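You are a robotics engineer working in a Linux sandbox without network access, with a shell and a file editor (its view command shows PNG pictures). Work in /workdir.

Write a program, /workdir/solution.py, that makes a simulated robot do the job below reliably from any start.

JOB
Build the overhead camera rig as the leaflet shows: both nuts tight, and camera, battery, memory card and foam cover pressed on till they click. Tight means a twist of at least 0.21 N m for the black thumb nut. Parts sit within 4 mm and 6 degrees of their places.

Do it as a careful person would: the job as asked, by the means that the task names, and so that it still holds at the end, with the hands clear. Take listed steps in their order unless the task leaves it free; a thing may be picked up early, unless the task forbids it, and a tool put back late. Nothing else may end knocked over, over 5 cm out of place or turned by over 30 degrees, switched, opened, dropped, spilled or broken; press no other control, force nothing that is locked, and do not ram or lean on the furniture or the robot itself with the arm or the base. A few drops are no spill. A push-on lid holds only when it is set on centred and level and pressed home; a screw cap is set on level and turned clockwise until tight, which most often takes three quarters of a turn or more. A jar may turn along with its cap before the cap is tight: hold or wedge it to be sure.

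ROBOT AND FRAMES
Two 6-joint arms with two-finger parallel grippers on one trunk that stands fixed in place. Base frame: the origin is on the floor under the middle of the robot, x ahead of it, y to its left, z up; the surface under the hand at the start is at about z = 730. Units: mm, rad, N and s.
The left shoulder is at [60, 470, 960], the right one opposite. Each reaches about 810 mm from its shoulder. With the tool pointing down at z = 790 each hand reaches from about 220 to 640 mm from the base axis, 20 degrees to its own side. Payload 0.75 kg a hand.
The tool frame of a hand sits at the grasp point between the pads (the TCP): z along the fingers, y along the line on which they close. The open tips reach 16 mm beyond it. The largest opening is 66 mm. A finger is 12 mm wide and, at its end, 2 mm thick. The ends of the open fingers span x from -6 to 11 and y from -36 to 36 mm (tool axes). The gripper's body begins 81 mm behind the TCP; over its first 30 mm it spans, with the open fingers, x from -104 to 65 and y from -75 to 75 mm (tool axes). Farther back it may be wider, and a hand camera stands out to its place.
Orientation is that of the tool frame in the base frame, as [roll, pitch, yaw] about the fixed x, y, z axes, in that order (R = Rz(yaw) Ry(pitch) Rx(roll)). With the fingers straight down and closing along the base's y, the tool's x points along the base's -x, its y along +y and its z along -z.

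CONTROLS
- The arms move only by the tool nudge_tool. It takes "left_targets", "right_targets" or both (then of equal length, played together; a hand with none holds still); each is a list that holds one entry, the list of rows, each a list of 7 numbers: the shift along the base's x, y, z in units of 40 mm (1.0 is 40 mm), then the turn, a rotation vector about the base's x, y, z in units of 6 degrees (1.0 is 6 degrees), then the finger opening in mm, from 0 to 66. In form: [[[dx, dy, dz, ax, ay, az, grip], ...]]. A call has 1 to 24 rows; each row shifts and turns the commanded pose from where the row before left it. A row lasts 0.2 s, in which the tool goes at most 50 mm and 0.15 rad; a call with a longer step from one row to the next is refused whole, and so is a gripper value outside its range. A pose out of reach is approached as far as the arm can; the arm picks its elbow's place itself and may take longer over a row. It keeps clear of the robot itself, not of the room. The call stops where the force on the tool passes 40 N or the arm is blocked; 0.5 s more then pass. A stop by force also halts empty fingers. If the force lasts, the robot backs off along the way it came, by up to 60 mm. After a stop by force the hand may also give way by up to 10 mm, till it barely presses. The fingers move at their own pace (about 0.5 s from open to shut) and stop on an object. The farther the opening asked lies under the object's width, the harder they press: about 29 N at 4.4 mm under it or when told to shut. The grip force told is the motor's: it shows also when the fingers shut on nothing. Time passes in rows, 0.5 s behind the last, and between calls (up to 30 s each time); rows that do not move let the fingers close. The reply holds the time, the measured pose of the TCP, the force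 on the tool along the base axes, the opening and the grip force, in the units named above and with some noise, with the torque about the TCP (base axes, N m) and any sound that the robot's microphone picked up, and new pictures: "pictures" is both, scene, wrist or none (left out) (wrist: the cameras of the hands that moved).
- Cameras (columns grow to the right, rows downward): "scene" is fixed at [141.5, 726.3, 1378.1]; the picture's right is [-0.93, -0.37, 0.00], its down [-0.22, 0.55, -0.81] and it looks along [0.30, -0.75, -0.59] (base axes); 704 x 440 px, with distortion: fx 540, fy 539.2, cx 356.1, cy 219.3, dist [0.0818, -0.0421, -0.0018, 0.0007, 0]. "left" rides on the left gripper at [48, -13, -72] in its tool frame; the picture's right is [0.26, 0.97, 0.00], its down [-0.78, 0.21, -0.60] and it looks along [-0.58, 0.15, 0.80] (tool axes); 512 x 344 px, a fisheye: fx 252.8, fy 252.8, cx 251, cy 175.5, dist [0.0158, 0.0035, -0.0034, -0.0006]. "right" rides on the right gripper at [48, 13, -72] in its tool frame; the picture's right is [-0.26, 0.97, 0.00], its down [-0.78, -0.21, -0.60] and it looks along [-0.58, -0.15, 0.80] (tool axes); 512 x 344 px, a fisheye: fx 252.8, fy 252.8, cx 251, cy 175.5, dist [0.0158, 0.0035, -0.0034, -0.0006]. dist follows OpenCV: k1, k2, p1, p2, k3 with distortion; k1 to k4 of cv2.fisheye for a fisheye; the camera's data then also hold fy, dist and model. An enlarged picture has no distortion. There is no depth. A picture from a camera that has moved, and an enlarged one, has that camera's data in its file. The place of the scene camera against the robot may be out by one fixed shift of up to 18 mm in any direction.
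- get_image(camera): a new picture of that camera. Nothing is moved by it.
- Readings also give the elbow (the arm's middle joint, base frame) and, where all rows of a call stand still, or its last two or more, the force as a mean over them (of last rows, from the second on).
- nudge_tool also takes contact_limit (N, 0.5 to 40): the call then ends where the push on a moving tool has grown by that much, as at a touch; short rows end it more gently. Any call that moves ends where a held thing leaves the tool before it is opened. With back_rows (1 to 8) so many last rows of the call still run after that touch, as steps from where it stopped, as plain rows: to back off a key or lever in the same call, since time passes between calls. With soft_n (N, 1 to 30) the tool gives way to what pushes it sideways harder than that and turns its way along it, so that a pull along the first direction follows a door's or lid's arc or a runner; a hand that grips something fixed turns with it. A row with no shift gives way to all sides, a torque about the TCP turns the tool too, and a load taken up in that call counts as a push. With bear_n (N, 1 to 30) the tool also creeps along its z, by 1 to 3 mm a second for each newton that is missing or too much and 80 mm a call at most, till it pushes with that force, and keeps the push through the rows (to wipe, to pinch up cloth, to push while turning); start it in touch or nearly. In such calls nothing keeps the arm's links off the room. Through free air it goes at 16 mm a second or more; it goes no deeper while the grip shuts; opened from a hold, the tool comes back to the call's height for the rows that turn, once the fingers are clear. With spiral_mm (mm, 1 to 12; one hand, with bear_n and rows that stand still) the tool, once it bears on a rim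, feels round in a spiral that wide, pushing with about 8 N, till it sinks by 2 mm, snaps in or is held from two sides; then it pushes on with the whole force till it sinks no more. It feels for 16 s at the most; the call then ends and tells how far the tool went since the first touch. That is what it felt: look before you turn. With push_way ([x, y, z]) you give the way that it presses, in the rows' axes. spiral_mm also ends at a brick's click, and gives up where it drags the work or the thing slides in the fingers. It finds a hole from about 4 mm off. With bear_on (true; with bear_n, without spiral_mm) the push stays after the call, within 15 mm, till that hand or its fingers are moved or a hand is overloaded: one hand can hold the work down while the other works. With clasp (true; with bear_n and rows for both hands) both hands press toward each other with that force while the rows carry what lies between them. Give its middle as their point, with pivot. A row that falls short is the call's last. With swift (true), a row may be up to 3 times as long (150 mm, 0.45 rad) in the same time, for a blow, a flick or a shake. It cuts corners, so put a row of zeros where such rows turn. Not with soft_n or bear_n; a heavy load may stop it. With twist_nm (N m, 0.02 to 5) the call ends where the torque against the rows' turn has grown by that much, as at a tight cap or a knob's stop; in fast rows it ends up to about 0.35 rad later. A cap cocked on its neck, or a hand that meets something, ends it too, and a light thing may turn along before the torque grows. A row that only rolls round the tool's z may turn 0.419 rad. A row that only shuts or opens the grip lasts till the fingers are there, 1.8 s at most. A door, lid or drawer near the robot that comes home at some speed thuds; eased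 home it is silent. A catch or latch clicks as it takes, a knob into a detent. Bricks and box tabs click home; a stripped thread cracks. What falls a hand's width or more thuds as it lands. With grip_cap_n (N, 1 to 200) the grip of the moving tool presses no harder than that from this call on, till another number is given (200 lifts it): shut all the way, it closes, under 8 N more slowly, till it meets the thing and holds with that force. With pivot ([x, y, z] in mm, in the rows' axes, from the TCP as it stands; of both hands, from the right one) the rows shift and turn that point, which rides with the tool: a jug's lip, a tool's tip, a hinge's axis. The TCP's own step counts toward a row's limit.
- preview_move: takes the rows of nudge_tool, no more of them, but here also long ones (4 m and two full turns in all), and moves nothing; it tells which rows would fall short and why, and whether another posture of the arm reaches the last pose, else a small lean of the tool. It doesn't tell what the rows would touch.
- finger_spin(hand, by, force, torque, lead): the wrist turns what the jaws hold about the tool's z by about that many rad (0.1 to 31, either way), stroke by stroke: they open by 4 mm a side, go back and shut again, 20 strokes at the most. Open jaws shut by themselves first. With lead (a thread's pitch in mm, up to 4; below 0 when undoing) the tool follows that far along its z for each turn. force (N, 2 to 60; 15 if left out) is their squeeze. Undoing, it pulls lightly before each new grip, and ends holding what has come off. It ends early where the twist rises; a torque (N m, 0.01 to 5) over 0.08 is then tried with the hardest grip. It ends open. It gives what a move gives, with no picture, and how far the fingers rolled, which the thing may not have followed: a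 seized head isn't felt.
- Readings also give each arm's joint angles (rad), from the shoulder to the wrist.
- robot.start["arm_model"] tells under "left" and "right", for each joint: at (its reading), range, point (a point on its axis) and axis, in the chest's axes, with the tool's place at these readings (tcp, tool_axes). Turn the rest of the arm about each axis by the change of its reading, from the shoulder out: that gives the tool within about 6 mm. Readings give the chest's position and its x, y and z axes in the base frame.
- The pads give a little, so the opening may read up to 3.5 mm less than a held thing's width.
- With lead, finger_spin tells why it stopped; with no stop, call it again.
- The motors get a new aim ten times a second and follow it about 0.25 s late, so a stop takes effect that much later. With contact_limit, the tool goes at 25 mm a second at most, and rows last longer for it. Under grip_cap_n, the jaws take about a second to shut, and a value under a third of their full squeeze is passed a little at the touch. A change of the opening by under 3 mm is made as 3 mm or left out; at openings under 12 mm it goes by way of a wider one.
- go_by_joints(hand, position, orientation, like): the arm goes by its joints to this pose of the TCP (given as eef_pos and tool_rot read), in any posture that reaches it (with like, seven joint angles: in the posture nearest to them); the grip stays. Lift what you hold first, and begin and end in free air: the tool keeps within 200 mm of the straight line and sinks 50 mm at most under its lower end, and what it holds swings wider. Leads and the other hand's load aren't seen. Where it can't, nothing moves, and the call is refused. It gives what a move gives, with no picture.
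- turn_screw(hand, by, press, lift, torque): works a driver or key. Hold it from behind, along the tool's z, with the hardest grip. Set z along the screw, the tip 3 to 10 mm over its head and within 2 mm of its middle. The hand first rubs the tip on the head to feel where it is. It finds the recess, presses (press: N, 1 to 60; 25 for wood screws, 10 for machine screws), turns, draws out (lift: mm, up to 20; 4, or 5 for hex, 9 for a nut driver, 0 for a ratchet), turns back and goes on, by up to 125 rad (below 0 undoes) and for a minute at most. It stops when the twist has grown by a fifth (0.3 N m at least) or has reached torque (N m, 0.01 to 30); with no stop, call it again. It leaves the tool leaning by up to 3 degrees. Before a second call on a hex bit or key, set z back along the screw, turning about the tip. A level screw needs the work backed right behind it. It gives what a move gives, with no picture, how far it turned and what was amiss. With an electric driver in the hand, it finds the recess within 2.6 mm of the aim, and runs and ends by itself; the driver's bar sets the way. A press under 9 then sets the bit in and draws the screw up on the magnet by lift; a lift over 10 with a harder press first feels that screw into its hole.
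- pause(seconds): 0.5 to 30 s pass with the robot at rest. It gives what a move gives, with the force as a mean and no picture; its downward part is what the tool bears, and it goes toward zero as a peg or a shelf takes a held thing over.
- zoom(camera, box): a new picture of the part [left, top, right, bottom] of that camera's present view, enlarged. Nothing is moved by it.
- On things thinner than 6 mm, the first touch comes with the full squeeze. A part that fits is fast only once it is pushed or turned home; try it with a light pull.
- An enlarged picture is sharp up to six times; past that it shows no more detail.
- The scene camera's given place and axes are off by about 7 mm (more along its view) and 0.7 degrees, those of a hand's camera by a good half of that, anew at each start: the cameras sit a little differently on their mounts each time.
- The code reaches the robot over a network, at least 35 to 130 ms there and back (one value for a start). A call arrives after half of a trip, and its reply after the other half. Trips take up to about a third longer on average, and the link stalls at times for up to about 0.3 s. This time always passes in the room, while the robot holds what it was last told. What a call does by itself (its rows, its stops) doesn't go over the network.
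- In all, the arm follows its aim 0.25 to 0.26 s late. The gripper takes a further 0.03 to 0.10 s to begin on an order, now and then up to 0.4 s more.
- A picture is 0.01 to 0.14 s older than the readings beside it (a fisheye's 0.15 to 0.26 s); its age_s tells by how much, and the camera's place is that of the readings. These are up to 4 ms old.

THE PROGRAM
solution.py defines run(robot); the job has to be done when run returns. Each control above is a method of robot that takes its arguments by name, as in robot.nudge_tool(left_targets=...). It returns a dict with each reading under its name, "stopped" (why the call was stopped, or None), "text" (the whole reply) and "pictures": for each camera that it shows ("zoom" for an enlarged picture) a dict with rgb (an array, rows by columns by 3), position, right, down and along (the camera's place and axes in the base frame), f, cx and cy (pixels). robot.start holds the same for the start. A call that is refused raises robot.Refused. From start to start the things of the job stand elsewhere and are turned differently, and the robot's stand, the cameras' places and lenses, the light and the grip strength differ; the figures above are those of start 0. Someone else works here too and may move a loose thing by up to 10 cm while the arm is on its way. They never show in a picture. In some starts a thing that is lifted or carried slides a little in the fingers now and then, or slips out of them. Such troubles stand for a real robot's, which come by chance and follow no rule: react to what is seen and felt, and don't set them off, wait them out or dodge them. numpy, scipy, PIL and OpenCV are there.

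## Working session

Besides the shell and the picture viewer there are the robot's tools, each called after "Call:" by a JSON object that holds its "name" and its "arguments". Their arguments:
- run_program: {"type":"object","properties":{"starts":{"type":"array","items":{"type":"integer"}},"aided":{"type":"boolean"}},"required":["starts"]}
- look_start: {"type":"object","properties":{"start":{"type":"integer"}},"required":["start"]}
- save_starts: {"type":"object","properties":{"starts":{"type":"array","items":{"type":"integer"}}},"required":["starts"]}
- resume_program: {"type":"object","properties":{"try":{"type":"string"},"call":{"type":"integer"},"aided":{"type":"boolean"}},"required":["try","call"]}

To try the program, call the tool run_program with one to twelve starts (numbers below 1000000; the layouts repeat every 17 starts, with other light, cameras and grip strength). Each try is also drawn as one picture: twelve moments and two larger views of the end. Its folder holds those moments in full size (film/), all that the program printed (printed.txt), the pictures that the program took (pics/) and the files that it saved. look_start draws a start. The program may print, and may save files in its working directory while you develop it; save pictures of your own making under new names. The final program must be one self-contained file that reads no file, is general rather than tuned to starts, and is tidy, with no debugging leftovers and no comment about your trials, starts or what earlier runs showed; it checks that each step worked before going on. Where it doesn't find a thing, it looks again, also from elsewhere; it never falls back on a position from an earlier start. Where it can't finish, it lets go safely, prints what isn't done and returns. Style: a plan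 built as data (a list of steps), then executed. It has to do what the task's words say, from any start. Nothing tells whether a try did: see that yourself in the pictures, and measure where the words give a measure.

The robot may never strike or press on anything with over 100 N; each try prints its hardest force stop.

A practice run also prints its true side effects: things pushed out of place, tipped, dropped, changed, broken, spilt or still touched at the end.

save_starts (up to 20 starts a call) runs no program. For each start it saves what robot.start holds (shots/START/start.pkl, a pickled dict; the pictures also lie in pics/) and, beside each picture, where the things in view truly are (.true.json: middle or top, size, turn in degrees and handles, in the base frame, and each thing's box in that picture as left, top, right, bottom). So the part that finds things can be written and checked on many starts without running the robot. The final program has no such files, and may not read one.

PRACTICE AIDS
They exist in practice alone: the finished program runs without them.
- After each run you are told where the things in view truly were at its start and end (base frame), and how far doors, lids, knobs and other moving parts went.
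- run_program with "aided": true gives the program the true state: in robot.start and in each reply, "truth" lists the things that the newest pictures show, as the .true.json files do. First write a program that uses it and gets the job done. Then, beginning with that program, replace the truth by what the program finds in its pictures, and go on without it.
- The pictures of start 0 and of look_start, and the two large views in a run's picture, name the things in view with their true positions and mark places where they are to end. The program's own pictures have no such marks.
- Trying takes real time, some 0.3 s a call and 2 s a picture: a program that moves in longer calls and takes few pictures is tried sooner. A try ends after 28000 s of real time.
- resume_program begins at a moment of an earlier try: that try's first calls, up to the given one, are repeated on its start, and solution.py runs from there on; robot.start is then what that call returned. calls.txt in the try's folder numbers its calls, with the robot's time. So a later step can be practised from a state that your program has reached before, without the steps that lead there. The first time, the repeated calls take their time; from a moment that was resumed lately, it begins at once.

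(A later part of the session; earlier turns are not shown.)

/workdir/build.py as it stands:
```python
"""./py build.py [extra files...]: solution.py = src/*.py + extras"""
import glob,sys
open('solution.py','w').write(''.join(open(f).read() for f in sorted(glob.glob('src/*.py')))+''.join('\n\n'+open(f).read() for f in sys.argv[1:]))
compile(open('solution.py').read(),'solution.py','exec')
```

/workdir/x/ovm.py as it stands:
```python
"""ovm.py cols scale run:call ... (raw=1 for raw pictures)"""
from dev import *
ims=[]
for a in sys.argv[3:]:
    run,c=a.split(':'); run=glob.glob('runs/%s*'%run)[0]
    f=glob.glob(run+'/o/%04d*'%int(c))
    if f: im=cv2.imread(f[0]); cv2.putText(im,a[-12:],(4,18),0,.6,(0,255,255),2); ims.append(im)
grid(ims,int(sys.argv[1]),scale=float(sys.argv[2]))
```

Call:
{"name": "run_program", "arguments": {"starts": [124,125,126,127,128,129,130,131,132,133,134,135]}}

```text
start 124: the program ran to its end; ended at 1400 s after 928 calls; force stops 0; side effects: none; picture: runs/048_start124/film.png
truly, at the start (base frame, mm): rig foot middle [518.0, -70.0, 769.0], turned -90.0 degrees; rig post middle [588.0, 260.0, 854.0], turned -90.0 degrees; spacer sleeve middle [297.0, -56.0, 760.0], turned -105.0 degrees; light panel middle [492.0, 175.0, 767.0], turned -180.0 degrees; diffuser middle [363.0, 281.0, 778.0], turned -90.0 degrees; rig post middle [588.0, 180.0, 854.0], turned -90.0 degrees; spacer sleeve middle [300.0, 180.0, 760.0], turned 47.0 degrees; light panel middle [492.0, 265.0, 767.0], turned -180.0 degrees; diffuser middle [363.0, 231.0, 778.0], turned -90.0 degrees; camera bridge middle [368.0, -70.0, 769.0], turned -90.0 degrees; camera lens middle [482.0, -305.0, 773.0], turned -90.0 degrees; microphone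 middle [588.0, -310.0, 784.0], turned -90.0 degrees; black thumb nut middle [298.0, -337.0, 750.0], turned -113.0 degrees; black thumb nut middle [289.0, -188.0, 750.0], turned -103.0 degrees; film camera middle [457.0, -458.0, 763.0], turned 171.0 degrees; camera battery middle [588.0, -410.0, 771.0], turned -90.0 degrees
truly, at the end (base frame, mm): rig foot middle [518.0, -70.0, 769.0], turned -90.0 degrees; rig post middle [518.0, 80.0, 859.0], turned -1.0 degrees; spacer sleeve middle [518.0, -220.0, 815.0], turned -91.0 degrees; light panel middle [518.0, -204.0, 858.0], turned 89.0 degrees; diffuser middle [517.0, 39.0, 869.0], turned -91.0 degrees; rig post middle [518.0, -220.0, 859.0], turned 179.0 degrees; spacer sleeve middle [518.0, 80.0, 815.0], turned -91.0 degrees; light panel middle [517.0, 64.0, 858.0], turned -91.0 degrees; diffuser middle [505.0, 1.0, 952.0], turned -2.0 degrees; camera bridge middle [517.0, -70.0, 955.0], turned -90.0 degrees; camera lens middle [510.0, -71.0, 935.0], turned -90.0 degrees; microphone middle [517.0, -166.0, 988.0], turned -136.0 degrees; black thumb nut middle [518.0, -220.0, 958.0], turned 64.0 degrees; black thumb nut middle [518.0, 80.0, 958.0], turned -50.0 degrees; film camera middle [516.0, -71.0, 981.0], turned -90.0 degrees; camera battery middle [516.0, -99.0, 1001.0], turned -90.0 degrees

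start 125: the program ran to its end; ended at 1399 s after 996 calls; force stops 0; side effects: none; picture: runs/048_start125/film.png
truly, at the start (base frame, mm): rig foot middle [518.0, -20.0, 769.0], turned -90.0 degrees; rig post middle [588.0, 310.0, 854.0], turned -90.0 degrees; spacer sleeve middle [318.0, 392.0, 754.0], turned -133.0 degrees; light panel middle [502.0, 205.0, 767.0], turned -173.0 degrees; diffuser middle [363.0, 331.0, 778.0], turned -90.0 degrees; rig post middle [588.0, 230.0, 854.0], turned -90.0 degrees; spacer sleeve middle [294.0, -23.0, 760.0], turned -150.0 degrees; light panel middle [423.0, 404.0, 761.0], turned -90.0 degrees; diffuser middle [363.0, 281.0, 778.0], turned -90.0 degrees; camera bridge middle [368.0, -20.0, 769.0], turned -90.0 degrees; camera lens middle [491.0, -255.0, 773.0], turned -94.0 degrees; microphone middle [588.0, -260.0, 784.0], turned -90.0 degrees; black thumb nut middle [289.0, -271.0, 750.0], turned -12.0 degrees; black thumb nut middle [399.0, -258.0, 750.0], turned 170.0 degrees; film camera middle [473.0, -355.0, 763.0], turned 0.0 degrees; camera battery middle [588.0, -360.0, 771.0], turned -90.0 degrees
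truly, at the end (base frame, mm): rig foot middle [492.0, -37.0, 769.0], turned -92.0 degrees; rig post middle [498.0, 113.0, 859.0], turned -94.0 degrees; spacer sleeve middle [498.0, 113.0, 815.0], turned -93.0 degrees; light panel middle [487.0, -171.0, 858.0], turned 86.0 degrees; diffuser middle [495.0, 72.0, 869.0], turned -94.0 degrees; rig post middle [486.0, -186.0, 859.0], turned 86.0 degrees; spacer sleeve middle [486.0, -186.0, 815.0], turned -93.0 degrees; light panel middle [497.0, 98.0, 858.0], turned -94.0 degrees; diffuser middle [488.0, -145.0, 869.0], turned 86.0 degrees; camera bridge middle [492.0, -37.0, 955.0], turned -92.0 degrees; camera lens middle [485.0, -37.0, 935.0], turned -92.0 degrees; microphone middle [488.0, -132.0, 988.0], turned -122.0 degrees; black thumb nut middle [485.0, -186.0, 958.0], turned 178.0 degrees; black thumb nut middle [498.0, 113.0, 958.0], turned 148.0 degrees; film camera middle [491.0, -38.0, 981.0], turned -93.0 degrees; camera battery middle [490.0, -66.0, 1001.0], turned -93.0 degrees

start 126: the program ran to its end; ended at 1410 s after 955 calls; force stops 0; side effects: none; picture: runs/048_start126/film.png
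truly, at the start (base frame, mm): rig foot middle [518.0, -70.0, 769.0], turned -90.0 degrees; rig post middle [588.0, 260.0, 854.0], turned -90.0 degrees; spacer sleeve middle [298.0, -37.0, 760.0], turned -108.0 degrees; light panel middle [452.0, 192.0, 767.0], turned -102.0 degrees; diffuser middle [363.0, 281.0, 778.0], turned -90.0 degrees; rig post middle [588.0, 180.0, 854.0], turned -90.0 degrees; spacer sleeve middle [291.0, 56.0, 760.0], turned -171.0 degrees; light panel middle [472.0, 270.0, 767.0], turned -180.0 degrees; diffuser middle [363.0, 231.0, 778.0], turned -90.0 degrees; camera bridge middle [368.0, -70.0, 769.0], turned -90.0 degrees; camera lens middle [482.0, -305.0, 773.0], turned -90.0 degrees; microphone middle [588.0, -310.0, 784.0], turned -90.0 degrees; black thumb nut middle [288.0, -252.0, 750.0], turned 155.0 degrees; black thumb nut middle [353.0, -446.0, 750.0], turned -5.0 degrees; film camera middle [465.0, -461.0, 763.0], turned -55.0 degrees; camera battery middle [588.0, -410.0, 771.0], turned -90.0 degrees
truly, at the end (base frame, mm): rig foot middle [518.0, -70.0, 769.0], turned -90.0 degrees; rig post middle [518.0, 80.0, 859.0], turned -91.0 degrees; spacer sleeve middle [518.0, -220.0, 815.0], turned -90.0 degrees; light panel middle [518.0, -204.0, 858.0], turned 89.0 degrees; diffuser middle [518.0, 38.0, 869.0], turned -91.0 degrees; rig post middle [518.0, -220.0, 859.0], turned 179.0 degrees; spacer sleeve middle [518.0, 80.0, 815.0], turned 179.0 degrees; light panel middle [518.0, 64.0, 858.0], turned -91.0 degrees; diffuser middle [519.0, -178.0, 869.0], turned 89.0 degrees; camera bridge middle [517.0, -70.0, 955.0], turned -90.0 degrees; camera lens middle [511.0, -71.0, 935.0], turned -90.0 degrees; microphone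 middle [517.0, -166.0, 988.0], turned -136.0 degrees; black thumb nut middle [517.0, -220.0, 958.0], turned 12.0 degrees; black thumb nut middle [517.0, 80.0, 958.0], turned -52.0 degrees; film camera middle [516.0, -71.0, 981.0], turned -90.0 degrees; camera battery middle [516.0, -99.0, 1001.0], turned -89.0 degrees

start 127: the program ran to its end; ended at 148 s after 120 calls; force stops 0; side effects: none; picture: runs/048_start127/film.png
truly, at the start (base frame, mm): rig foot middle [568.0, -20.0, 769.0], turned -90.0 degrees; rig post middle [638.0, 310.0, 854.0], turned -90.0 degrees; spacer sleeve middle [412.0, 212.0, 760.0], turned 26.0 degrees; light panel middle [542.0, 225.0, 767.0], turned 180.0 degrees; diffuser middle [413.0, 331.0, 778.0], turned -90.0 degrees; rig post middle [638.0, 230.0, 854.0], turned -90.0 degrees; spacer sleeve middle [343.0, 27.0, 760.0], turned 100.0 degrees; light panel middle [542.0, 315.0, 767.0], turned 180.0 degrees; diffuser middle [413.0, 281.0, 778.0], turned -90.0 degrees; camera bridge middle [418.0, -20.0, 769.0], turned -90.0 degrees; camera lens middle [532.0, -255.0, 773.0], turned -90.0 degrees; microphone middle [638.0, -260.0, 784.0], turned -90.0 degrees; black thumb nut middle [502.0, -427.0, 738.0], turned 18.0 degrees; black thumb nut middle [385.0, -284.0, 750.0], turned -139.0 degrees; film camera middle [523.0, -355.0, 763.0], turned 0.0 degrees; camera battery middle [638.0, -360.0, 771.0], turned -90.0 degrees
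truly, at the end (base frame, mm): rig foot middle [535.0, -27.0, 769.0], turned -91.0 degrees; rig post middle [675.0, 67.0, 755.0], turned -128.0 degrees; spacer sleeve middle [412.0, 212.0, 760.0], turned 26.0 degrees; light panel middle [542.0, 225.0, 767.0], turned 180.0 degrees; diffuser middle [413.0, 331.0, 778.0], turned -90.0 degrees; rig post middle [536.0, 123.0, 859.0], turned -91.0 degrees; spacer sleeve middle [343.0, 27.0, 760.0], turned 100.0 degrees; light panel middle [542.0, 315.0, 767.0], turned 180.0 degrees; diffuser middle [413.0, 281.0, 778.0], turned -90.0 degrees; camera bridge middle [418.0, -20.0, 769.0], turned -90.0 degrees; camera lens middle [532.0, -255.0, 773.0], turned -90.0 degrees; microphone middle [638.0, -260.0, 784.0], turned -90.0 degrees; black thumb nut middle [502.0, -427.0, 738.0], turned 18.0 degrees; black thumb nut middle [385.0, -284.0, 750.0], turned -139.0 degrees; film camera middle [523.0, -355.0, 763.0], turned 0.0 degrees; camera battery middle [638.0, -360.0, 771.0], turned -90.0 degrees
gave up right post
rry_out(rig, action, *a)
                ~~~~~~~~~~^^^^^^^^^^^^^^^^^
  File "solution.py", line 2443, in carry_out
    raise Lost('the trouble does not end')
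<run_path>.Lost: the trouble does not end

start 128: the program ran to its end; ended at 1447 s after 959 calls; force stops 0; side effects: none; picture: runs/048_start128/film.png
truly, at the start (base frame, mm): rig foot middle [568.0, -20.0, 769.0], turned -90.0 degrees; rig post middle [638.0, 310.0, 854.0], turned -90.0 degrees; spacer sleeve middle [347.0, 330.0, 760.0], turned -163.0 degrees; light panel middle [542.0, 225.0, 767.0], turned 180.0 degrees; diffuser middle [413.0, 331.0, 778.0], turned -90.0 degrees; rig post middle [638.0, 230.0, 854.0], turned -90.0 degrees; spacer sleeve middle [349.0, 227.0, 760.0], turned 72.0 degrees; light panel middle [503.0, 324.0, 767.0], turned 90.0 degrees; diffuser middle [413.0, 281.0, 778.0], turned -90.0 degrees; camera bridge middle [418.0, -20.0, 769.0], turned -90.0 degrees; camera lens middle [532.0, -255.0, 773.0], turned -90.0 degrees; microphone middle [638.0, -260.0, 784.0], turned -90.0 degrees; black thumb nut middle [444.0, -330.0, 750.0], turned -3.0 degrees; black thumb nut middle [340.0, -182.0, 750.0], turned 140.0 degrees; film camera middle [546.0, -392.0, 763.0], turned -73.0 degrees; camera battery middle [638.0, -360.0, 771.0], turned -90.0 degrees
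truly, at the end (base frame, mm): rig foot middle [540.0, -25.0, 769.0], turned -93.0 degrees; rig post middle [548.0, 124.0, 859.0], turned -93.0 degrees; spacer sleeve middle [548.0, 124.0, 815.0], turned -93.0 degrees; light panel middle [532.0, -159.0, 858.0], turned 86.0 degrees; diffuser middle [361.0, 118.0, 744.0], turned 164.0 degrees; rig post middle [531.0, -175.0, 859.0], turned 86.0 degrees; spacer sleeve middle [531.0, -175.0, 815.0], turned 86.0 degrees; light panel middle [546.0, 108.0, 858.0], turned -93.0 degrees; diffuser middle [545.0, 82.0, 868.0], turned -93.0 degrees; camera bridge middle [539.0, -25.0, 955.0], turned -93.0 degrees; camera lens middle [532.0, -26.0, 935.0], turned -93.0 degrees; microphone middle [534.0, -120.0, 988.0], turned -107.0 degrees; black thumb nut middle [530.0, -174.0, 958.0], turned -152.0 degrees; black thumb nut middle [547.0, 124.0, 958.0], turned 164.0 degrees; film camera middle [538.0, -26.0, 981.0], turned -93.0 degrees; camera battery middle [536.0, -54.0, 1001.0], turned -93.0 degrees
gave up right diffuser

start 129: the program ran to its end; ended at 1463 s after 1041 calls; force stops 0; side effects: none; picture: runs/048_start129/film.png
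truly, at the start (base frame, mm): rig foot middle [559.0, -21.0, 769.0], turned -91.0 degrees; rig post middle [634.0, 308.0, 854.0], turned -91.0 degrees; spacer sleeve middle [378.0, 183.0, 760.0], turned -28.0 degrees; light panel middle [537.0, 225.0, 767.0], turned 179.0 degrees; diffuser middle [409.0, 332.0, 778.0], turned -91.0 degrees; rig post middle [633.0, 228.0, 854.0], turned -91.0 degrees; spacer sleeve middle [336.0, 369.0, 760.0], turned -40.0 degrees; light panel middle [538.0, 315.0, 767.0], turned 179.0 degrees; diffuser middle [409.0, 282.0, 778.0], turned -91.0 degrees; camera bridge middle [409.0, -18.0, 769.0], turned -91.0 degrees; camera lens middle [509.0, -241.0, 773.0], turned 73.0 degrees; microphone middle [625.0, -262.0, 784.0], turned -91.0 degrees; black thumb nut middle [404.0, -242.0, 750.0], turned 139.0 degrees; black thumb nut middle [449.0, -432.0, 738.0], turned 42.0 degrees; film camera middle [509.0, -355.0, 763.0], turned -1.0 degrees; camera battery middle [624.0, -362.0, 771.0], turned -91.0 degrees
truly, at the end (base frame, mm): rig foot middle [525.0, -28.0, 769.0], turned -92.0 degrees; rig post middle [530.0, 122.0, 859.0], turned -93.0 degrees; spacer sleeve middle [520.0, -178.0, 815.0], turned -2.0 degrees; light panel middle [521.0, -162.0, 858.0], turned 87.0 degrees; diffuser middle [528.0, 80.0, 869.0], turned -93.0 degrees; rig post middle [520.0, -178.0, 859.0], turned 177.0 degrees; spacer sleeve middle [530.0, 122.0, 815.0], turned -93.0 degrees; light panel middle [529.0, 106.0, 858.0], turned -93.0 degrees; diffuser middle [522.0, -136.0, 869.0], turned 87.0 degrees; camera bridge middle [526.0, -29.0, 955.0], turned -92.0 degrees; camera lens middle [519.0, -29.0, 935.0], turned -90.0 degrees; microphone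 middle [522.0, -124.0, 988.0], turned -106.0 degrees; black thumb nut middle [530.0, 122.0, 958.0], turned -2.0 degrees; black thumb nut middle [520.0, -178.0, 958.0], turned -40.0 degrees; film camera middle [525.0, -29.0, 981.0], turned -89.0 degrees; camera battery middle [525.0, -57.0, 1001.0], turned -89.0 degrees

start 130: the program ran to its end; ended at 1356 s after 918 calls; force stops 0; side effects: none; picture: runs/048_start130/film.png
truly, at the start (base frame, mm): rig foot middle [568.0, -12.0, 769.0], turned -90.0 degrees; rig post middle [636.0, 319.0, 854.0], turned -90.0 degrees; spacer sleeve middle [398.0, 225.0, 760.0], turned 119.0 degrees; light panel middle [541.0, 233.0, 767.0], turned -180.0 degrees; diffuser middle [411.0, 338.0, 778.0], turned -90.0 degrees; rig post middle [637.0, 239.0, 854.0], turned -90.0 degrees; spacer sleeve middle [347.0, -1.0, 760.0], turned -119.0 degrees; light panel middle [511.0, 396.0, 763.0], turned 154.0 degrees; diffuser middle [411.0, 288.0, 778.0], turned -90.0 degrees; camera bridge middle [418.0, -12.0, 769.0], turned -90.0 degrees; camera lens middle [501.0, -258.0, 773.0], turned -12.0 degrees; microphone middle [639.0, -251.0, 784.0], turned -90.0 degrees; black thumb nut middle [342.0, -160.0, 750.0], turned -172.0 degrees; black thumb nut middle [370.0, -275.0, 750.0], turned 27.0 degrees; film camera middle [444.0, -423.0, 760.0], turned 91.0 degrees; camera battery middle [639.0, -351.0, 771.0], turned -90.0 degrees
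truly, at the end (base frame, mm): rig foot middle [536.0, -25.0, 769.0], turned -91.0 degrees; rig post middle [540.0, 125.0, 859.0], turned -91.0 degrees; spacer sleeve middle [539.0, 125.0, 815.0], turned -1.0 degrees; light panel middle [533.0, -159.0, 858.0], turned 88.0 degrees; diffuser middle [535.0, -133.0, 869.0], turned -92.0 degrees; rig post middle [533.0, -174.0, 859.0], turned 88.0 degrees; spacer sleeve middle [533.0, -174.0, 815.0], turned 178.0 degrees; light panel middle [539.0, 109.0, 858.0], turned -91.0 degrees; diffuser middle [539.0, 84.0, 869.0], turned -91.0 degrees; camera bridge middle [537.0, -24.0, 955.0], turned -91.0 degrees; camera lens middle [530.0, -24.0, 935.0], turned -92.0 degrees; microphone middle [535.0, -120.0, 988.0], turned -121.0 degrees; black thumb nut middle [540.0, 125.0, 958.0], turned 177.0 degrees; black thumb nut middle [533.0, -174.0, 958.0], turned -166.0 degrees; film camera middle [536.0, -24.0, 981.0], turned -92.0 degrees; camera battery middle [535.0, -52.0, 1001.0], turned -91.0 degrees

start 131: the program ran to its end; ended at 1656 s after 1295 calls; force stops 0; side effects: none; picture: runs/048_start131/film.png
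truly, at the start (base frame, mm): rig foot middle [568.0, -20.0, 769.0], turned -90.0 degrees; rig post middle [638.0, 310.0, 854.0], turned -90.0 degrees; spacer sleeve middle [334.0, 63.0, 760.0], turned -18.0 degrees; light panel middle [542.0, 225.0, 767.0], turned -180.0 degrees; diffuser middle [413.0, 331.0, 778.0], turned -90.0 degrees; rig post middle [638.0, 230.0, 854.0], turned -90.0 degrees; spacer sleeve middle [338.0, 280.0, 760.0], turned -110.0 degrees; light panel middle [542.0, 315.0, 767.0], turned -180.0 degrees; diffuser middle [413.0, 281.0, 778.0], turned -90.0 degrees; camera bridge middle [418.0, -20.0, 769.0], turned -90.0 degrees; camera lens middle [379.0, -339.0, 773.0], turned 171.0 degrees; microphone middle [638.0, -260.0, 784.0], turned -90.0 degrees; black thumb nut middle [372.0, -428.0, 738.0], turned 139.0 degrees; black thumb nut middle [504.0, -265.0, 750.0], turned -135.0 degrees; film camera middle [523.0, -355.0, 763.0], turned 0.0 degrees; camera battery middle [638.0, -360.0, 771.0], turned -90.0 degrees
truly, at the end (base frame, mm): rig foot middle [534.0, -27.0, 769.0], turned -91.0 degrees; rig post middle [536.0, 123.0, 859.0], turned -91.0 degrees; spacer sleeve middle [533.0, -177.0, 815.0], turned -1.0 degrees; light panel middle [534.0, -161.0, 858.0], turned 89.0 degrees; diffuser middle [535.0, 81.0, 869.0], turned -91.0 degrees; rig post middle [533.0, -177.0, 859.0], turned 89.0 degrees; spacer sleeve middle [536.0, 123.0, 815.0], turned 89.0 degrees; light panel middle [536.0, 107.0, 858.0], turned -91.0 degrees; diffuser middle [534.0, -135.0, 869.0], turned 89.0 degrees; camera bridge middle [534.0, -27.0, 955.0], turned -90.0 degrees; camera lens middle [527.0, -28.0, 935.0], turned -91.0 degrees; microphone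 middle [533.0, -123.0, 988.0], turned -106.0 degrees; black thumb nut middle [536.0, 123.0, 958.0], turned -140.0 degrees; film camera middle [533.0, -28.0, 981.0], turned -89.0 degrees; camera battery middle [533.0, -56.0, 1001.0], turned -89.0 degrees; memory card middle [533.0, 8.0, 1005.0], turned -90.0 degrees

start 132: the program ran to its end; ended at 1354 s after 929 calls; force stops 0; side effects: none; picture: runs/048_start132/film.png
truly, at the start (base frame, mm): rig foot middle [564.0, -63.0, 769.0], turned -97.0 degrees; rig post middle [577.0, 261.0, 854.0], turned -89.0 degrees; spacer sleeve middle [285.0, 305.0, 760.0], turned 99.0 degrees; light panel middle [482.0, 174.0, 767.0], turned -179.0 degrees; diffuser middle [351.0, 278.0, 778.0], turned -89.0 degrees; rig post middle [578.0, 181.0, 854.0], turned -89.0 degrees; spacer sleeve middle [328.0, 155.0, 760.0], turned -89.0 degrees; light panel middle [481.0, 264.0, 767.0], turned -179.0 degrees; diffuser middle [352.0, 228.0, 778.0], turned -89.0 degrees; camera bridge middle [361.0, -72.0, 769.0], turned -89.0 degrees; camera lens middle [509.0, -326.0, 773.0], turned 9.0 degrees; microphone middle [584.0, -309.0, 784.0], turned -89.0 degrees; black thumb nut middle [413.0, -292.0, 750.0], turned -175.0 degrees; black thumb nut middle [325.0, -343.0, 750.0], turned -26.0 degrees; film camera middle [496.0, -479.0, 760.0], turned -61.0 degrees; camera battery middle [585.0, -409.0, 771.0], turned -89.0 degrees
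truly, at the end (base frame, mm): rig foot middle [527.0, -62.0, 769.0], turned -97.0 degrees; rig post middle [546.0, 87.0, 859.0], turned -98.0 degrees; spacer sleeve middle [546.0, 87.0, 815.0], turned 172.0 degrees; light panel middle [510.0, -195.0, 858.0], turned 81.0 degrees; diffuser middle [430.0, -21.0, 744.0], turned -170.0 degrees; rig post middle [508.0, -210.0, 859.0], turned 171.0 degrees; spacer sleeve middle [507.0, -210.0, 815.0], turned 82.0 degrees; light panel middle [544.0, 71.0, 858.0], turned -98.0 degrees; diffuser middle [541.0, 46.0, 869.0], turned -98.0 degrees; camera bridge middle [526.0, -61.0, 955.0], turned -97.0 degrees; camera lens middle [519.0, -61.0, 935.0], turned -97.0 degrees; microphone middle [514.0, -155.0, 988.0], turned -142.0 degrees; black thumb nut middle [546.0, 87.0, 958.0], turned -160.0 degrees; black thumb nut middle [508.0, -210.0, 958.0], turned 95.0 degrees; film camera middle [525.0, -62.0, 981.0], turned -98.0 degrees; camera battery middle [522.0, -90.0, 1001.0], turned 82.0 degrees
gave up right diffuser

start 133: the program ran to its end; ended at 814 s after 593 calls; force stops 0; side effects: og bridge on the floor; picture: runs/048_start133/film.png
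truly, at the start (base frame, mm): rig foot middle [568.0, -20.0, 769.0], turned -90.0 degrees; rig post middle [638.0, 310.0, 854.0], turned -90.0 degrees; spacer sleeve middle [336.0, 31.0, 760.0], turned -25.0 degrees; light panel middle [510.0, 220.0, 767.0], turned -119.0 degrees; diffuser middle [413.0, 331.0, 778.0], turned -90.0 degrees; rig post middle [638.0, 230.0, 854.0], turned -90.0 degrees; spacer sleeve middle [403.0, 222.0, 760.0], turned -40.0 degrees; light panel middle [500.0, 397.0, 762.0], turned -111.0 degrees; diffuser middle [413.0, 281.0, 778.0], turned -90.0 degrees; camera bridge middle [418.0, -20.0, 769.0], turned -90.0 degrees; camera lens middle [523.0, -284.0, 773.0], turned 91.0 degrees; microphone middle [638.0, -260.0, 784.0], turned -90.0 degrees; black thumb nut middle [355.0, -389.0, 750.0], turned 101.0 degrees; black thumb nut middle [342.0, -175.0, 750.0], turned 158.0 degrees; film camera middle [505.0, -404.0, 763.0], turned -119.0 degrees; camera battery middle [638.0, -360.0, 771.0], turned -90.0 degrees
truly, at the end (base frame, mm): rig foot middle [533.0, -26.0, 769.0], turned -91.0 degrees; rig post middle [535.0, 124.0, 859.0], turned -90.0 degrees; spacer sleeve middle [531.0, -177.0, 815.0], turned -1.0 degrees; light panel middle [532.0, -161.0, 858.0], turned 89.0 degrees; diffuser middle [536.0, 83.0, 869.0], turned -90.0 degrees; rig post middle [531.0, -177.0, 859.0], turned 89.0 degrees; spacer sleeve middle [535.0, 124.0, 815.0], turned 179.0 degrees; light panel middle [535.0, 108.0, 858.0], turned -90.0 degrees; diffuser middle [531.0, -136.0, 869.0], turned 89.0 degrees; camera bridge middle [246.0, -189.0, 13.0], turned 64.0 degrees; camera lens middle [524.0, -284.0, 773.0], turned 91.0 degrees; microphone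 middle [638.0, -260.0, 784.0], turned -90.0 degrees; black thumb nut middle [355.0, -389.0, 750.0], turned 101.0 degrees; black thumb nut middle [342.0, -175.0, 750.0], turned 158.0 degrees; film camera middle [505.0, -404.0, 763.0], turned -119.0 degrees; camera battery middle [638.0, -360.0, 771.0], turned -90.0 degrees
gave up bridge
 File "solution.py", line 2628, in mount
    if INJ.unfound >= 2: INJ.unfound = 0; raise Lost('not found')
                                          ^^^^^^^^^^^^^^^^^^^^^^^
<run_path>.Lost: not found

start 134: the program ran to its end; ended at 1541 s after 1013 calls; force stops 0; side effects: none; picture: runs/048_start134/film.png
truly, at the start (base frame, mm): rig foot middle [576.0, -67.0, 769.0], turned -95.0 degrees; rig post middle [590.0, 275.0, 854.0], turned -90.0 degrees; spacer sleeve middle [297.0, -28.0, 760.0], turned -108.0 degrees; light panel middle [473.0, 208.0, 767.0], turned 102.0 degrees; diffuser middle [365.0, 297.0, 778.0], turned -90.0 degrees; rig post middle [589.0, 195.0, 854.0], turned -90.0 degrees; spacer sleeve middle [290.0, 86.0, 760.0], turned 15.0 degrees; light panel middle [455.0, 326.0, 767.0], turned 180.0 degrees; diffuser middle [365.0, 247.0, 778.0], turned -90.0 degrees; camera bridge middle [368.0, -54.0, 769.0], turned -90.0 degrees; camera lens middle [402.0, -321.0, 773.0], turned 180.0 degrees; microphone middle [587.0, -295.0, 784.0], turned -90.0 degrees; black thumb nut middle [295.0, -262.0, 750.0], turned 117.0 degrees; black thumb nut middle [297.0, -324.0, 750.0], turned -12.0 degrees; film camera middle [484.0, -427.0, 763.0], turned -54.0 degrees; camera battery middle [586.0, -395.0, 771.0], turned -90.0 degrees
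truly, at the end (base frame, mm): rig foot middle [540.0, -66.0, 769.0], turned -95.0 degrees; rig post middle [553.0, 84.0, 859.0], turned -95.0 degrees; spacer sleeve middle [527.0, -215.0, 815.0], turned 175.0 degrees; light panel middle [529.0, -199.0, 858.0], turned 85.0 degrees; diffuser middle [448.0, 215.0, 766.0], turned -64.0 degrees; rig post middle [527.0, -215.0, 859.0], turned 175.0 degrees; spacer sleeve middle [553.0, 84.0, 815.0], turned 85.0 degrees; light panel middle [551.0, 68.0, 858.0], turned -95.0 degrees; diffuser middle [530.0, -173.0, 869.0], turned 85.0 degrees; camera bridge middle [539.0, -66.0, 955.0], turned -95.0 degrees; camera lens middle [532.0, -67.0, 935.0], turned -94.0 degrees; microphone middle [532.0, -161.0, 988.0], turned -97.0 degrees; black thumb nut middle [527.0, -215.0, 958.0], turned 159.0 degrees; black thumb nut middle [552.0, 84.0, 958.0], turned -35.0 degrees; film camera middle [538.0, -67.0, 981.0], turned -93.0 degrees; camera battery middle [537.0, -95.0, 1001.0], turned -94.0 degrees

start 135: the program ran to its end; ended at 3045 s after 1486 calls; force stops 0; side effects: none; picture: runs/048_start135/film.png
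truly, at the start (base frame, mm): rig foot middle [564.0, -24.0, 769.0], turned -89.0 degrees; rig post middle [628.0, 307.0, 854.0], turned -89.0 degrees; spacer sleeve middle [326.0, 320.0, 760.0], turned -164.0 degrees; light panel middle [534.0, 220.0, 767.0], turned -179.0 degrees; diffuser middle [403.0, 324.0, 778.0], turned -89.0 degrees; rig post middle [630.0, 227.0, 854.0], turned -89.0 degrees; spacer sleeve middle [336.0, 137.0, 760.0], turned 157.0 degrees; light panel middle [501.0, 377.0, 765.0], turned 143.0 degrees; diffuser middle [404.0, 274.0, 778.0], turned -89.0 degrees; camera bridge middle [414.0, -27.0, 769.0], turned -89.0 degrees; camera lens middle [533.0, -260.0, 773.0], turned -89.0 degrees; microphone middle [639.0, -263.0, 784.0], turned -89.0 degrees; black thumb nut middle [367.0, -457.0, 738.0], turned 13.0 degrees; black thumb nut middle [341.0, -191.0, 750.0], turned -115.0 degrees; film camera middle [526.0, -360.0, 763.0], turned 1.0 degrees; camera battery middle [641.0, -363.0, 771.0], turned -89.0 degrees
truly, at the end (base frame, mm): rig foot middle [536.0, -34.0, 769.0], turned -88.0 degrees; rig post middle [529.0, 116.0, 859.0], turned -88.0 degrees; spacer sleeve middle [529.0, 116.0, 815.0], turned -178.0 degrees; light panel middle [541.0, -167.0, 822.0], turned 92.0 degrees; diffuser middle [530.0, 75.0, 869.0], turned -88.0 degrees; rig post middle [542.0, -183.0, 859.0], turned 92.0 degrees; spacer sleeve middle [417.0, -17.0, 765.0], turned 157.0 degrees; light panel middle [530.0, 100.0, 858.0], turned -88.0 degrees; diffuser middle [540.0, -142.0, 833.0], turned 92.0 degrees; camera bridge middle [535.0, -33.0, 955.0], turned -88.0 degrees; camera lens middle [528.0, -34.0, 935.0], turned -88.0 degrees; microphone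 middle [539.0, -129.0, 988.0], turned -103.0 degrees; black thumb nut middle [542.0, -183.0, 958.0], turned -141.0 degrees; black thumb nut middle [529.0, 116.0, 958.0], turned 10.0 degrees; film camera middle [534.0, -34.0, 981.0], turned -87.0 degrees; camera battery middle [536.0, -62.0, 1001.0], turned -87.0 degrees
gave up right sleeve
gave up tightening of the right nut
```

```bash
cd /workdir && ./py build.py && for s in 124 125 126 127 128 129 130 131 132 133 134 135; do echo "== $s"; grep -h "DROP\|PRINT\|GAVE\|SKIPPED\|REFUSED" runs/048_start$s/log.txt | sed 's/PRINT trouble: //' | cut -c1-110 | awk '{k=$0; sub(/^ *[0-9.]+ #[0-9]+ /,"",k); if(k==p){n++}else{if(n)printf " (+%d)",n; if(NR>1)printf "\n"; printf "%s",$0; n=0}; p=k} END{if(n)printf " (+%d)",n; print ""}'; done
```

```text
== 124
 506.5 #403 DROP diffuser [374.2 -31.3 840.9] row 11 of 19
 509.6 #405 injected
 615.4 #483 the nut has slipped out
1331.0 #882 DROP foam cover [ 442.6 -319.2  924.9] row 9 of 20
1334.1 #884 injected
== 125
  93.1 #60 the light panel is nowhere to be seen
 420.0 #328 DROP light panel [505.4 344.7 873.2] row 5 of 18
 422.7 #330 injected
 624.9 #507 the fingers do not get round the diffuser
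1255.8 #860 DROP memory card [ 349.4 -381.1  947.1] row 11 of 28
1258.3 #862 injected
== 126
 387.9 #315 DROP light panel [424.5 165.8 834.4] row 7 of 26
 391.0 #317 injected
 623.8 #511 DROP nut [360.6 -58.9 834.3] row 11 of 33
 626.8 #513 injected
== 127
  93.9 #73 DROP post [558.8 137.6 931.4] row 10 of 12
  96.6 #75 injected
 148.0 #120 no way is seen to bring the right post to its place (+7)
 148.0 #120 GAVE UP right post the trouble does not end
== 128
 476.1 #366 DROP diffuser [361.1 137.4 872.6] row 8 of 26
 479.2 #368 injected
 526.5 #408 no way is seen to bring the right diffuser to its place (+7)
 526.5 #408 GAVE UP right diffuser the trouble does not end
 543.0 #416 the fingers do not get round the bridge
 556.6 #427 DROP bridge [ 412.  -154.2  904.7] row 6 of 22
 559.7 #429 injected
 629.5 #484 the fingers do not get round the nut
 788.7 #564 the left nut is not as it was thought to be
1402.4 #928 the foam cover is not as it was thought to be
== 129
 187.5 #154 DROP sleeve [436.6 485.7 873.7] row 6 of 29
 190.4 #156 injected
 583.5 #484 DROP bridge [440.2  27.5 940.8] row 6 of 12
 586.5 #486 injected
== 130
 428.2 #352 DROP diffuser [399.7 154.7 957.3] row 11 of 29
 431.4 #354 injected
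 492.1 #395 no way is seen to bring the right diffuser to its place
1094.4 #710 DROP camera [ 526.8 -280.3  935.8] row 12 of 28
1097.4 #712 injected
== 131
 342.4 #294 the light panel has slipped out
 469.1 #405 DROP diffuser [436.1 121.4 877.6] row 7 of 15
 472.1 #407 injected
 841.6 #631 DROP nut [ 401.4 -369.7  889.5] row 11 of 34
 844.6 #633 injected
1362.0 #945 the microphone has moved in the fingers (+1)
1400.8 #989 the foam cover has moved in the fingers
1467.8 #1077 the foam cover does not go in (+2)
== 132
 469.4 #377 DROP diffuser [376.7  18.8 909.1] row 10 of 26
 473.1 #380 injected
 518.9 #423 no way is seen to bring the right diffuser to its place (+7)
 518.9 #423 GAVE UP right diffuser the trouble does not end
1185.7 #799 DROP battery [ 401.3 -383.1  985.3] row 9 of 32
1188.7 #801 injected
== 133
 252.1 #203 DROP sleeve [441.  -84.5 897.5] row 9 of 17
 255.2 #205 injected
 637.5 #503 stopped in row 8 (right hand): the held thing left the tool; the commanded pose is now the measure
 698.0 #532 stopped in row 5 (right hand): the held thing left the tool; the commanded pose is now the measure
 750.5 #562 the bridge does not show in its place
 814.1 #593 GAVE UP bridge not found
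== 134
 353.7 #275 the fingers do not get round the light panel
 501.9 #390 DROP diffuser [392.8 194.5 877.8] row 5 of 27
 504.9 #392 injected
 657.5 #496 the bridge has moved in the fingers
 695.2 #536 DROP nut [318.5 -50.2 781.9] row 9 of 11
 698.0 #538 injected
 711.3 #546 the nut lies otherwise than it seemed to
1423.5 #912   REFUSED go_by_joints it found no way there; nothing moved
== 135
 224.8 #164 the sleeve has moved in the fingers
 266.7 #204 DROP sleeve [406.9 -40.2 838.7] row 7 of 21
 269.8 #206 injected
 328.1 #238 the right sleeve does not show in its place
 379.1 #266 GAVE UP right sleeve not found
 664.4 #503 the right light panel is not as it was thought to be (+2)
 791.7 #604 DROP nut [402.7 -50.1 809.4] row 7 of 20
 795.0 #606 injected
1290.1 #821 the right nut is not as it was thought to be (+1)
1647.6 #924 the right nut does not get tight (+2)
2329.2 #1104 the right nut is not as it was thought to be
2393.8 #1131 the fingers did not shut on the right nut
2720.1 #1228 the right nut does not get tight
2720.1 #1228 GAVE UP tightening of the right nut the trouble does not end
2991.2 #1445 stopped in row 9 (right hand): the held thing left the tool; the commanded pose is now the measur
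```

```bash
cd /workdir && f(){ awk -v a=$2 -v b=$3 '$1>=a && $1<=b' runs/048_start$1/log.txt | grep -v "drive\|  go \|glide\|lead" | cut -c1-${4:-170}; }; f 124 500 590; echo; f 134 500 640
```

```text
 501.1 #400     hold l open 2.7 0.89 0.89 0.89 0.88 0.88 moved [0.  0.3 0.2] [-0.2 -0.5 -0.3]
 501.1 #400   plan diffuser 7.6 pass cpu 1
 501.1 #400   hand_over diffuser at [363.4 233.5 786.6]: left tilt 46 at [-0.2 12.2 44.9] w4 cost 0.2 -> right tilt 68 at [ 0. 14. 58.] w4 cost 3.9
 506.5 #403 DROP diffuser [374.2 -31.3 840.9] row 11 of 19
 509.6 #405 PRINT trouble: injected
 509.6 #405   lose diffuser
 515.9 #409   scan left missing ['diffuser']
 518.2 #411   scan left missing ['diffuser']
 520.3 #413   scan left missing ['diffuser']
 527.6 #416   scan left missing ['diffuser']
 530.5 #418   scan left missing ['diffuser']
 535.0 #420   scan right missing ['diffuser']
 537.4 #422   scan left missing ['diffuser']
 540.8 #424     judge diffuser wide 0.45/0.67 0.38/0.71L [ 729. -296.  731.]
 540.8 #425   scan right missing ['diffuser']
 544.5 #427   scan left missing ['diffuser']
 547.1 #429   scan right missing ['diffuser']
 550.0 #431   scan left missing ['diffuser']
 552.5 #433   scan right missing ['diffuser']
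 552.5 #433    seen height None off [ 0.  0.  0. -0.  0. -0.] board 0.80 (1.6,0.2); camera 0.89 (0.4,0.0); right light panel 0.78 (0.2,0.1); lens 0.77 (0.1,0.0); !left sl
 557.7 #435    seen height -0.4 off [ 0.6 -0.2 -0.4 -1.3  0.6 -0.3] right light panel 0.80 (0.9,0.3); diffuser 0.50 (0.8,1.3)
 557.7 #435 STEP 10 bridge cpu 59
 557.7 #435   plan bridge 1.9 pick cpu 0
 557.7 #435   pick bridge at [364.9 -67.2 755.9]: right tilt -15 at [-29.3  -5.8  11.3] w13 cost 1.5
 571.4 #439     look r bridge 0.62 (0.5,0.0)
 572.4 #441     look r bridge 0.61 (0.1,0.0)
 575.8 #443     shut 12.2 (w 13) force 20.5
 577.3 #445     hold r open 12.2 0.73 0.73 0.73 0.73 0.73 moved [-0.   0.3 -0.2] [-0.2 -0.9  0.4]
 577.3 #445   plan bridge 0.5 insert cpu 0
 577.3 #445   insert right tilt -15 at [-29.5  -6.   11.5] w13 cost 0.5
 585.0 #449     hold r open 12.2 0.75 0.75 0.75 0.75 0.75 0.69 0.69 0.67 0.68 0.68 moved [ 0.4 -0.4  0.2] [0.2 0.4 0.1]
 585.0 #450     look r bridge 0.70 (0.6,0.4); !left light panel 0.00 (0.0,0.0)
 585.0 #451     look r bridge 0.83 (0.1,0.2)
 585.0 #452     look l bridge 0.67 (0.1,0.1); left post 0.81 (0.5,0.1); right post 0.72 (0.4,0.0); left light panel 0.66 (0.1,0.0); left diffuser 0.83 (0.2,0.1)
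 585.0 #453     look l bridge 0.62 (0.2,0.2); right post 0.76 (0.1,0.0); right light panel 0.68 (0.2,0.1); !right diffuser 0.43 (3.3,2.3)
 585.0 #453    watch h 14.6 error [1.43 0.38]
 588.6 #455     look r bridge 0.71 (0.0,0.1); !left light panel 0.01 (0.1,0.0)
 588.6 #456     look r bridge 0.83 (0.0,0.1)
 588.6 #457     look l bridge 0.69 (0.2,0.0); left post 0.85 (0.1,0.1); left light panel 0.66 (0.1,0.0); left diffuser 0.79 (0.1,0.1)
 588.6 #458     look l bridge 0.65 (0.1,0.1); right light panel 0.65 (0.1,0.1); right diffuser 0.52 (2.8,2.3)
 588.6 #458    watch h 2.0 error [1.57 0.42]

 501.9 #390 DROP diffuser [392.8 194.5 877.8] row 5 of 27
 503.3 #391   REPLY None ['heard: thud']
 504.9 #392 PRINT trouble: injected
 504.9 #392   lose diffuser
 511.4 #398     judge diffuser wide 0.46/0.61 0.41/0.56 0.40/0.57 0.39/0.75L [741. 180. 731.]
 511.4 #399   scan left missing ['diffuser']
 514.4 #401     judge diffuser wide 0.43/0.57 0.42/0.57 0.38/0.56 0.38/0.56 [741. 180. 730.]
 514.4 #401   scan left missing ['diffuser']
 517.8 #403     judge diffuser wide 0.57/0.63 0.52/0.66 0.51/0.72L 0.39/0.68L [752. 183. 730.]
 517.8 #404     judge diffuser close 0.44/0.55 0.35/0.51 0.34/0.51 0.34/0.62L [751. 184. 730.]
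 517.8 #404   scan left missing ['diffuser']
 522.7 #406     judge diffuser wide 0.37/0.66 0.37/0.61 0.36/0.60 0.36/0.59 [ 678. -171.  735.]
 522.7 #406   scan left missing ['diffuser']
 526.7 #408   scan left missing ['diffuser']
 532.4 #410   scan left missing ['diffuser']
 538.6 #412     judge diffuser wide 0.41/0.62 0.35/0.72L 0.35/0.50 0.30/0.44 [513.  73. 753.]
 538.6 #412   scan left missing ['diffuser']
 544.9 #414     judge diffuser wide 0.56/0.60 0.55/0.59 0.42/0.57 0.42/0.57 [751. 180. 730.]
 544.9 #415   scan left missing ['diffuser']
 550.4 #417   scan right missing ['diffuser']
 552.9 #419     judge diffuser wide 0.57/0.85L 0.54/0.82L 0.45/0.66 0.37/0.58 [ 680. -174.  741.]
 552.9 #420     judge diffuser close 0.38/0.58 0.26/0.61L 0.25/0.45 0.23/0.58L [ 687. -172.  734.]
 552.9 #420   scan right missing ['diffuser']
 556.8 #422   scan right missing ['diffuser']
 561.2 #424   scan right missing ['diffuser']
 561.2 #424    seen height None off [ 0.  0.  0. -0.  0. -0.] bridge 0.76 (1.7,0.2); foot 0.90 (0.3,0.0); board 0.91 (0.7,0.1); camera 0.91 (0.4,0.0); right light panel 0
 564.3 #426    seen height None off [-0.  -0.  -0.   0.   0.1  0. ] left light panel 0.81 (0.2,0.1); !diffuser 0.35 (3.1,2.2)
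 568.3 #428    seen height -2.7 off [-2.3  0.8 -2.7  0.1 -0.2 -0.3] left light panel 0.81 (0.9,0.2); diffuser 0.67 (3.7,0.3)
 568.3 #428 STEP 9 right diffuser cpu 61
 568.3 #428   plan diffuser 6.9 pick cpu 2
 568.3 #428   pick diffuser at [366.6 244.7 745.7]: left tilt 45 at [ 0. 14. 45.] w4 cost 1.0
 575.3 #432     look l diffuser 0.86 (1.1,0.3)
 576.4 #434     look l diffuser 0.81 (0.2,0.1)
 579.8 #436     shut 2.9 (w 4) force 32.9
 581.6 #438     hold l open 2.9 0.85 0.87 0.87 0.86 0.85 moved [-0.  -1.   0.3] [-0.   0.6  0.6]
 581.6 #438   plan diffuser 6.9 pass cpu 1
 581.6 #438   hand_over diffuser at [368.4 244.5 786.6]: left tilt 44 at [-0.  13.6 45.1] w4 cost 0.2 -> right tilt 68 at [ 0. 14. 58.] w4 cost 3.2
 593.9 #444     hold l open 2.9 0.86 0.87 0.86 0.87 0.87 moved [ 0.1  3.7 -0.2] [0.  0.1 1.1]
 600.7 #447     look r diffuser 0.82 (1.6,0.7)
 601.7 #449     look r diffuser 0.80 (0.3,0.1)
 606.7 #453     shut 2.9 (w 4) force 32.8
 609.6 #456     hold r open 2.9 0.77 0.78 0.78 0.77 0.78 moved [-0.1 -0.2 -0.1] [ 0.1 -0.3 -0.1]
 609.6 #456   plan diffuser 0.4 insert cpu 0
 609.6 #456   insert right tilt 67 at [  0.1 -14.2  58.6] w4 cost 0.4
 618.8 #462     hold r open 2.9 0.88 0.88 0.88 0.87 0.88 0.79 0.79 0.79 0.79 0.79 moved [0.2 0.4 0.2] [-0.1 -0.5 -0.5]
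 618.8 #463     look r diffuser 0.84 (0.5,0.1); right light panel 0.72 (0.8,0.3); right post 0.90 (0.2,0.1)
 618.8 #464     look l diffuser 0.86 (0.1,0.1); right light panel 0.73 (0.3,0.1)
 618.8 #464    watch h 9.7 error [2.59 1.15]
 621.2 #466     look r diffuser 0.80 (0.1,0.1); right light panel 0.71 (0.1,0.1); right post 0.92 (0.1,0.0)
 621.2 #467     look l diffuser 0.87 (0.1,0.0); right light panel 0.75 (0.0,0.0)
 621.2 #467    watch h 6.2 error [0.65 0.25]
 622.4 #469     look r diffuser 0.79 (0.1,0.1); right light panel 0.72 (0.2,0.1); right post 0.92 (0.1,0.1)
 622.4 #470     look l diffuser 0.86 (0.1,0.0); right light panel 0.72 (0.1,0.0)
 622.4 #470    watch h 3.4 error [0.67 0.28]
 622.4 #470    slide from 50.4 error [0.67 0.28]
 622.4 #470    lowest 4.0
 628.3 #476    slid True to 4.7 error [0.94 0.37]
 628.3 #477     look r 
 631.3 #481    seen height 0.8 off [ 0.3 -0.   0.8 -0.6  0.3 -0.3] right light panel 0.76 (0.5,0.3); diffuser 0.69 (0.4,0.2)
 631.3 #481 STEP 10 bridge cpu 68
 631.3 #481   plan bridge 2.2 pick cpu 0
 631.3 #481   pick bridge at [366.  -56.2 756.3]: right tilt -23 at [-29.3  -6.8  10.7] w13 cost 1.9
 639.8 #485     look r bridge 0.85 (0.8,0.1)
```

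```bash
cd /workdir && ./py x/ovm.py 4 0.8 048_start124:409 048_start124:411 048_start124:413 048_start134:398 048_start134:401 048_start134:403 048_start135:208 048_start135:210; ls runs/048_start135/o | awk -F'[lr]' '$1>204 && $1<240' | tr '\n' ' '; f(){ awk -v a=$2 -v b=$3 '$1>=a && $1<=b' runs/048_start$1/log.txt | grep -v "drive\|  go \|glide\|lead" | cut -c1-${4:-170}; }; echo; f 128 478 527 | head -32; echo; f 132 473 519 | head -32
```

```text
0210r.jpg 0212r.jpg 0214l.jpg 0216r.jpg 0219l.jpg 0221r.jpg 0223l.jpg 0225r.jpg 0227l.jpg 0229r.jpg 0231l.jpg 0233l.jpg 0236l.jpg 0238r.jpg 
 479.2 #368 PRINT trouble: injected
 479.2 #368   lose diffuser
 486.9 #372     judge diffuser wide 0.82/0.82 0.82/0.82 0.70/0.84L 0.70/0.84L [356. 120. 743.]
 486.9 #373     judge diffuser close 0.71/0.72 0.70/0.72 0.70/0.72 0.70/0.72 [356. 119. 743.]
 486.9 #373   scan left missing []
 486.9 #373   plan diffuser inf None cpu 0
 486.9 #373   plan diffuser 1.1 pick cpu 0
 486.9 #373   pick diffuser at [407.  282.3 746. ]: left tilt 60 at [ 0. 14. 58.] w4 cost 0.6
 494.4 #375     look l diffuser 0.85 (1.8,1.0)
 495.4 #377     look l diffuser 0.85 (0.6,0.2)
 498.8 #379     shut 2.7 (w 4) force 32.6
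 500.6 #381     hold l open 2.7 0.83 0.83 0.83 0.84 0.83 moved [ 0.  -0.9  0.1] [0.  0.8 0.8]
 500.6 #381   plan diffuser 0.6 insert cpu 0
 500.6 #381   insert left tilt 59 at [ 0.  13.6 59.3] w4 cost 0.6
 511.6 #387     hold l open 2.7 0.84 0.87 0.87 0.84 0.84 0.66 0.66 0.66 0.66 0.66 moved [ 0.1  0.9 -0.3] [-0.1  0.2  0.2]
 511.6 #388     look l diffuser 0.84 (0.3,0.2); left light panel 0.72 (0.7,0.9); left post 0.85 (0.6,0.3)
 511.6 #389     look r diffuser 0.73 (0.1,0.0); left light panel 0.65 (0.3,0.1)
 511.6 #389    watch h 16.5 error [3.78 1.28]
 514.2 #391     look l diffuser 0.84 (0.0,0.0); left light panel 0.73 (0.5,0.1); left post 0.92 (0.1,0.1)
 514.2 #392     look r diffuser 0.78 (0.1,0.0); left light panel 0.69 (0.2,0.1)
 514.2 #392    watch h 10.3 error [0.52 0.34]
 515.5 #394     look l diffuser 0.81 (0.0,0.0); left light panel 0.74 (0.8,0.1); left post 0.91 (0.3,0.0)
 515.5 #395     look r diffuser 0.80 (0.4,0.0); left light panel 0.68 (0.2,0.1)
 515.5 #395    watch h 8.1 error [1.64 0.5 ]
 517.7 #397    slide from 49.9 error [0.21 0.21]
 517.7 #397    lowest 5.0
 523.5 #403    slid True to 6.0 error [0.56 0.25]
 523.5 #404     look l diffuser 0.80 (0.0,0.0)
 526.5 #408    seen height 0.8 off [-0.4 -0.1  0.8  1.1 -0.1 -0.5] left light panel 0.71 (1.0,0.2); diffuser 0.72 (0.6,0.4)
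 526.5 #408 STEP 9 right diffuser cpu 48
 526.5 #408   plan diffuser inf None cpu 0
 526.5 #408 PRINT trouble: no way is seen to bring the right diffuser to its place

 473.1 #380 PRINT trouble: injected
 473.1 #380   lose diffuser
 479.9 #385     judge diffuser wide 0.94/0.94 0.89/0.89 0.89/0.89 0.89/0.89 [429. -27. 740.]
 479.9 #386     judge diffuser close 0.78/0.79 0.72/0.72 0.71/0.72 0.71/0.72 [428. -28. 736.]
 479.9 #386   scan left missing []
 479.9 #386   plan diffuser inf None cpu 0
 479.9 #386   plan diffuser 1.5 pick cpu 0
 479.9 #386   pick diffuser at [352.9 223.9 747. ]: left tilt 53 at [ 0. 14. 58.] w4 cost 0.8
 488.8 #391     look l diffuser 0.87 (1.4,0.2)
 489.7 #393     look l diffuser 0.88 (0.4,0.1)
 492.8 #395     shut 2.9 (w 4) force 32.7
 494.6 #397     hold l open 2.9 0.88 0.87 0.87 0.87 0.59 moved [-0.2 -0.5  0.1] [-0.   0.6 -0.3]
 494.6 #397   plan diffuser 0.7 insert cpu 0
 494.6 #397   insert left tilt 52 at [-0.  14.1 56.4] w4 cost 0.7
 506.8 #403     hold l open 2.9 0.89 0.89 0.89 0.89 0.68 0.88 0.88 0.88 0.88 0.88 moved [ 0.4  0.3 -0.2] [ 0.1 -0.3 -0.3]
 506.8 #404     look l diffuser 0.89 (0.3,0.3); left light panel 0.71 (0.9,0.5); left post 0.91 (0.8,0.4)
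 506.8 #405     look r diffuser 0.90 (0.2,0.0); left light panel 0.68 (0.3,0.1)
 506.8 #405    watch h 11.7 error [4.05 0.97]
 508.8 #407     look l diffuser 0.84 (0.1,0.1); left light panel 0.73 (0.4,0.1); left post 0.90 (0.1,0.1)
 508.8 #408     look r diffuser 0.90 (0.2,0.0); left light panel 0.68 (0.3,0.1)
 508.8 #408    watch h 7.5 error [1.41 0.15]
 509.9 #410     look l diffuser 0.88 (0.0,0.0); left light panel 0.73 (0.3,0.0); left post 0.90 (0.2,0.1)
 509.9 #411     look r diffuser 0.88 (0.1,0.0); left light panel 0.68 (0.2,0.0)
 509.9 #411    watch h 7.0 error [0.73 0.24]
 509.9 #411    slide from 54.0 error [0.73 0.24]
 509.9 #411    lowest 9.0
 516.0 #418    slid True to 9.7 error [1.12 0.25]
 516.0 #419     look l 
 518.9 #423    seen height 0.9 off [-0.3 -0.4  0.9  0.7 -0.1 -0. ] left light panel 0.73 (0.3,0.1); diffuser 0.79 (0.2,0.1)
 518.9 #423 STEP 9 right diffuser cpu 54
 518.9 #423   plan diffuser inf None cpu 0
 518.9 #423 PRINT trouble: no way is seen to bring the right diffuser to its place
```

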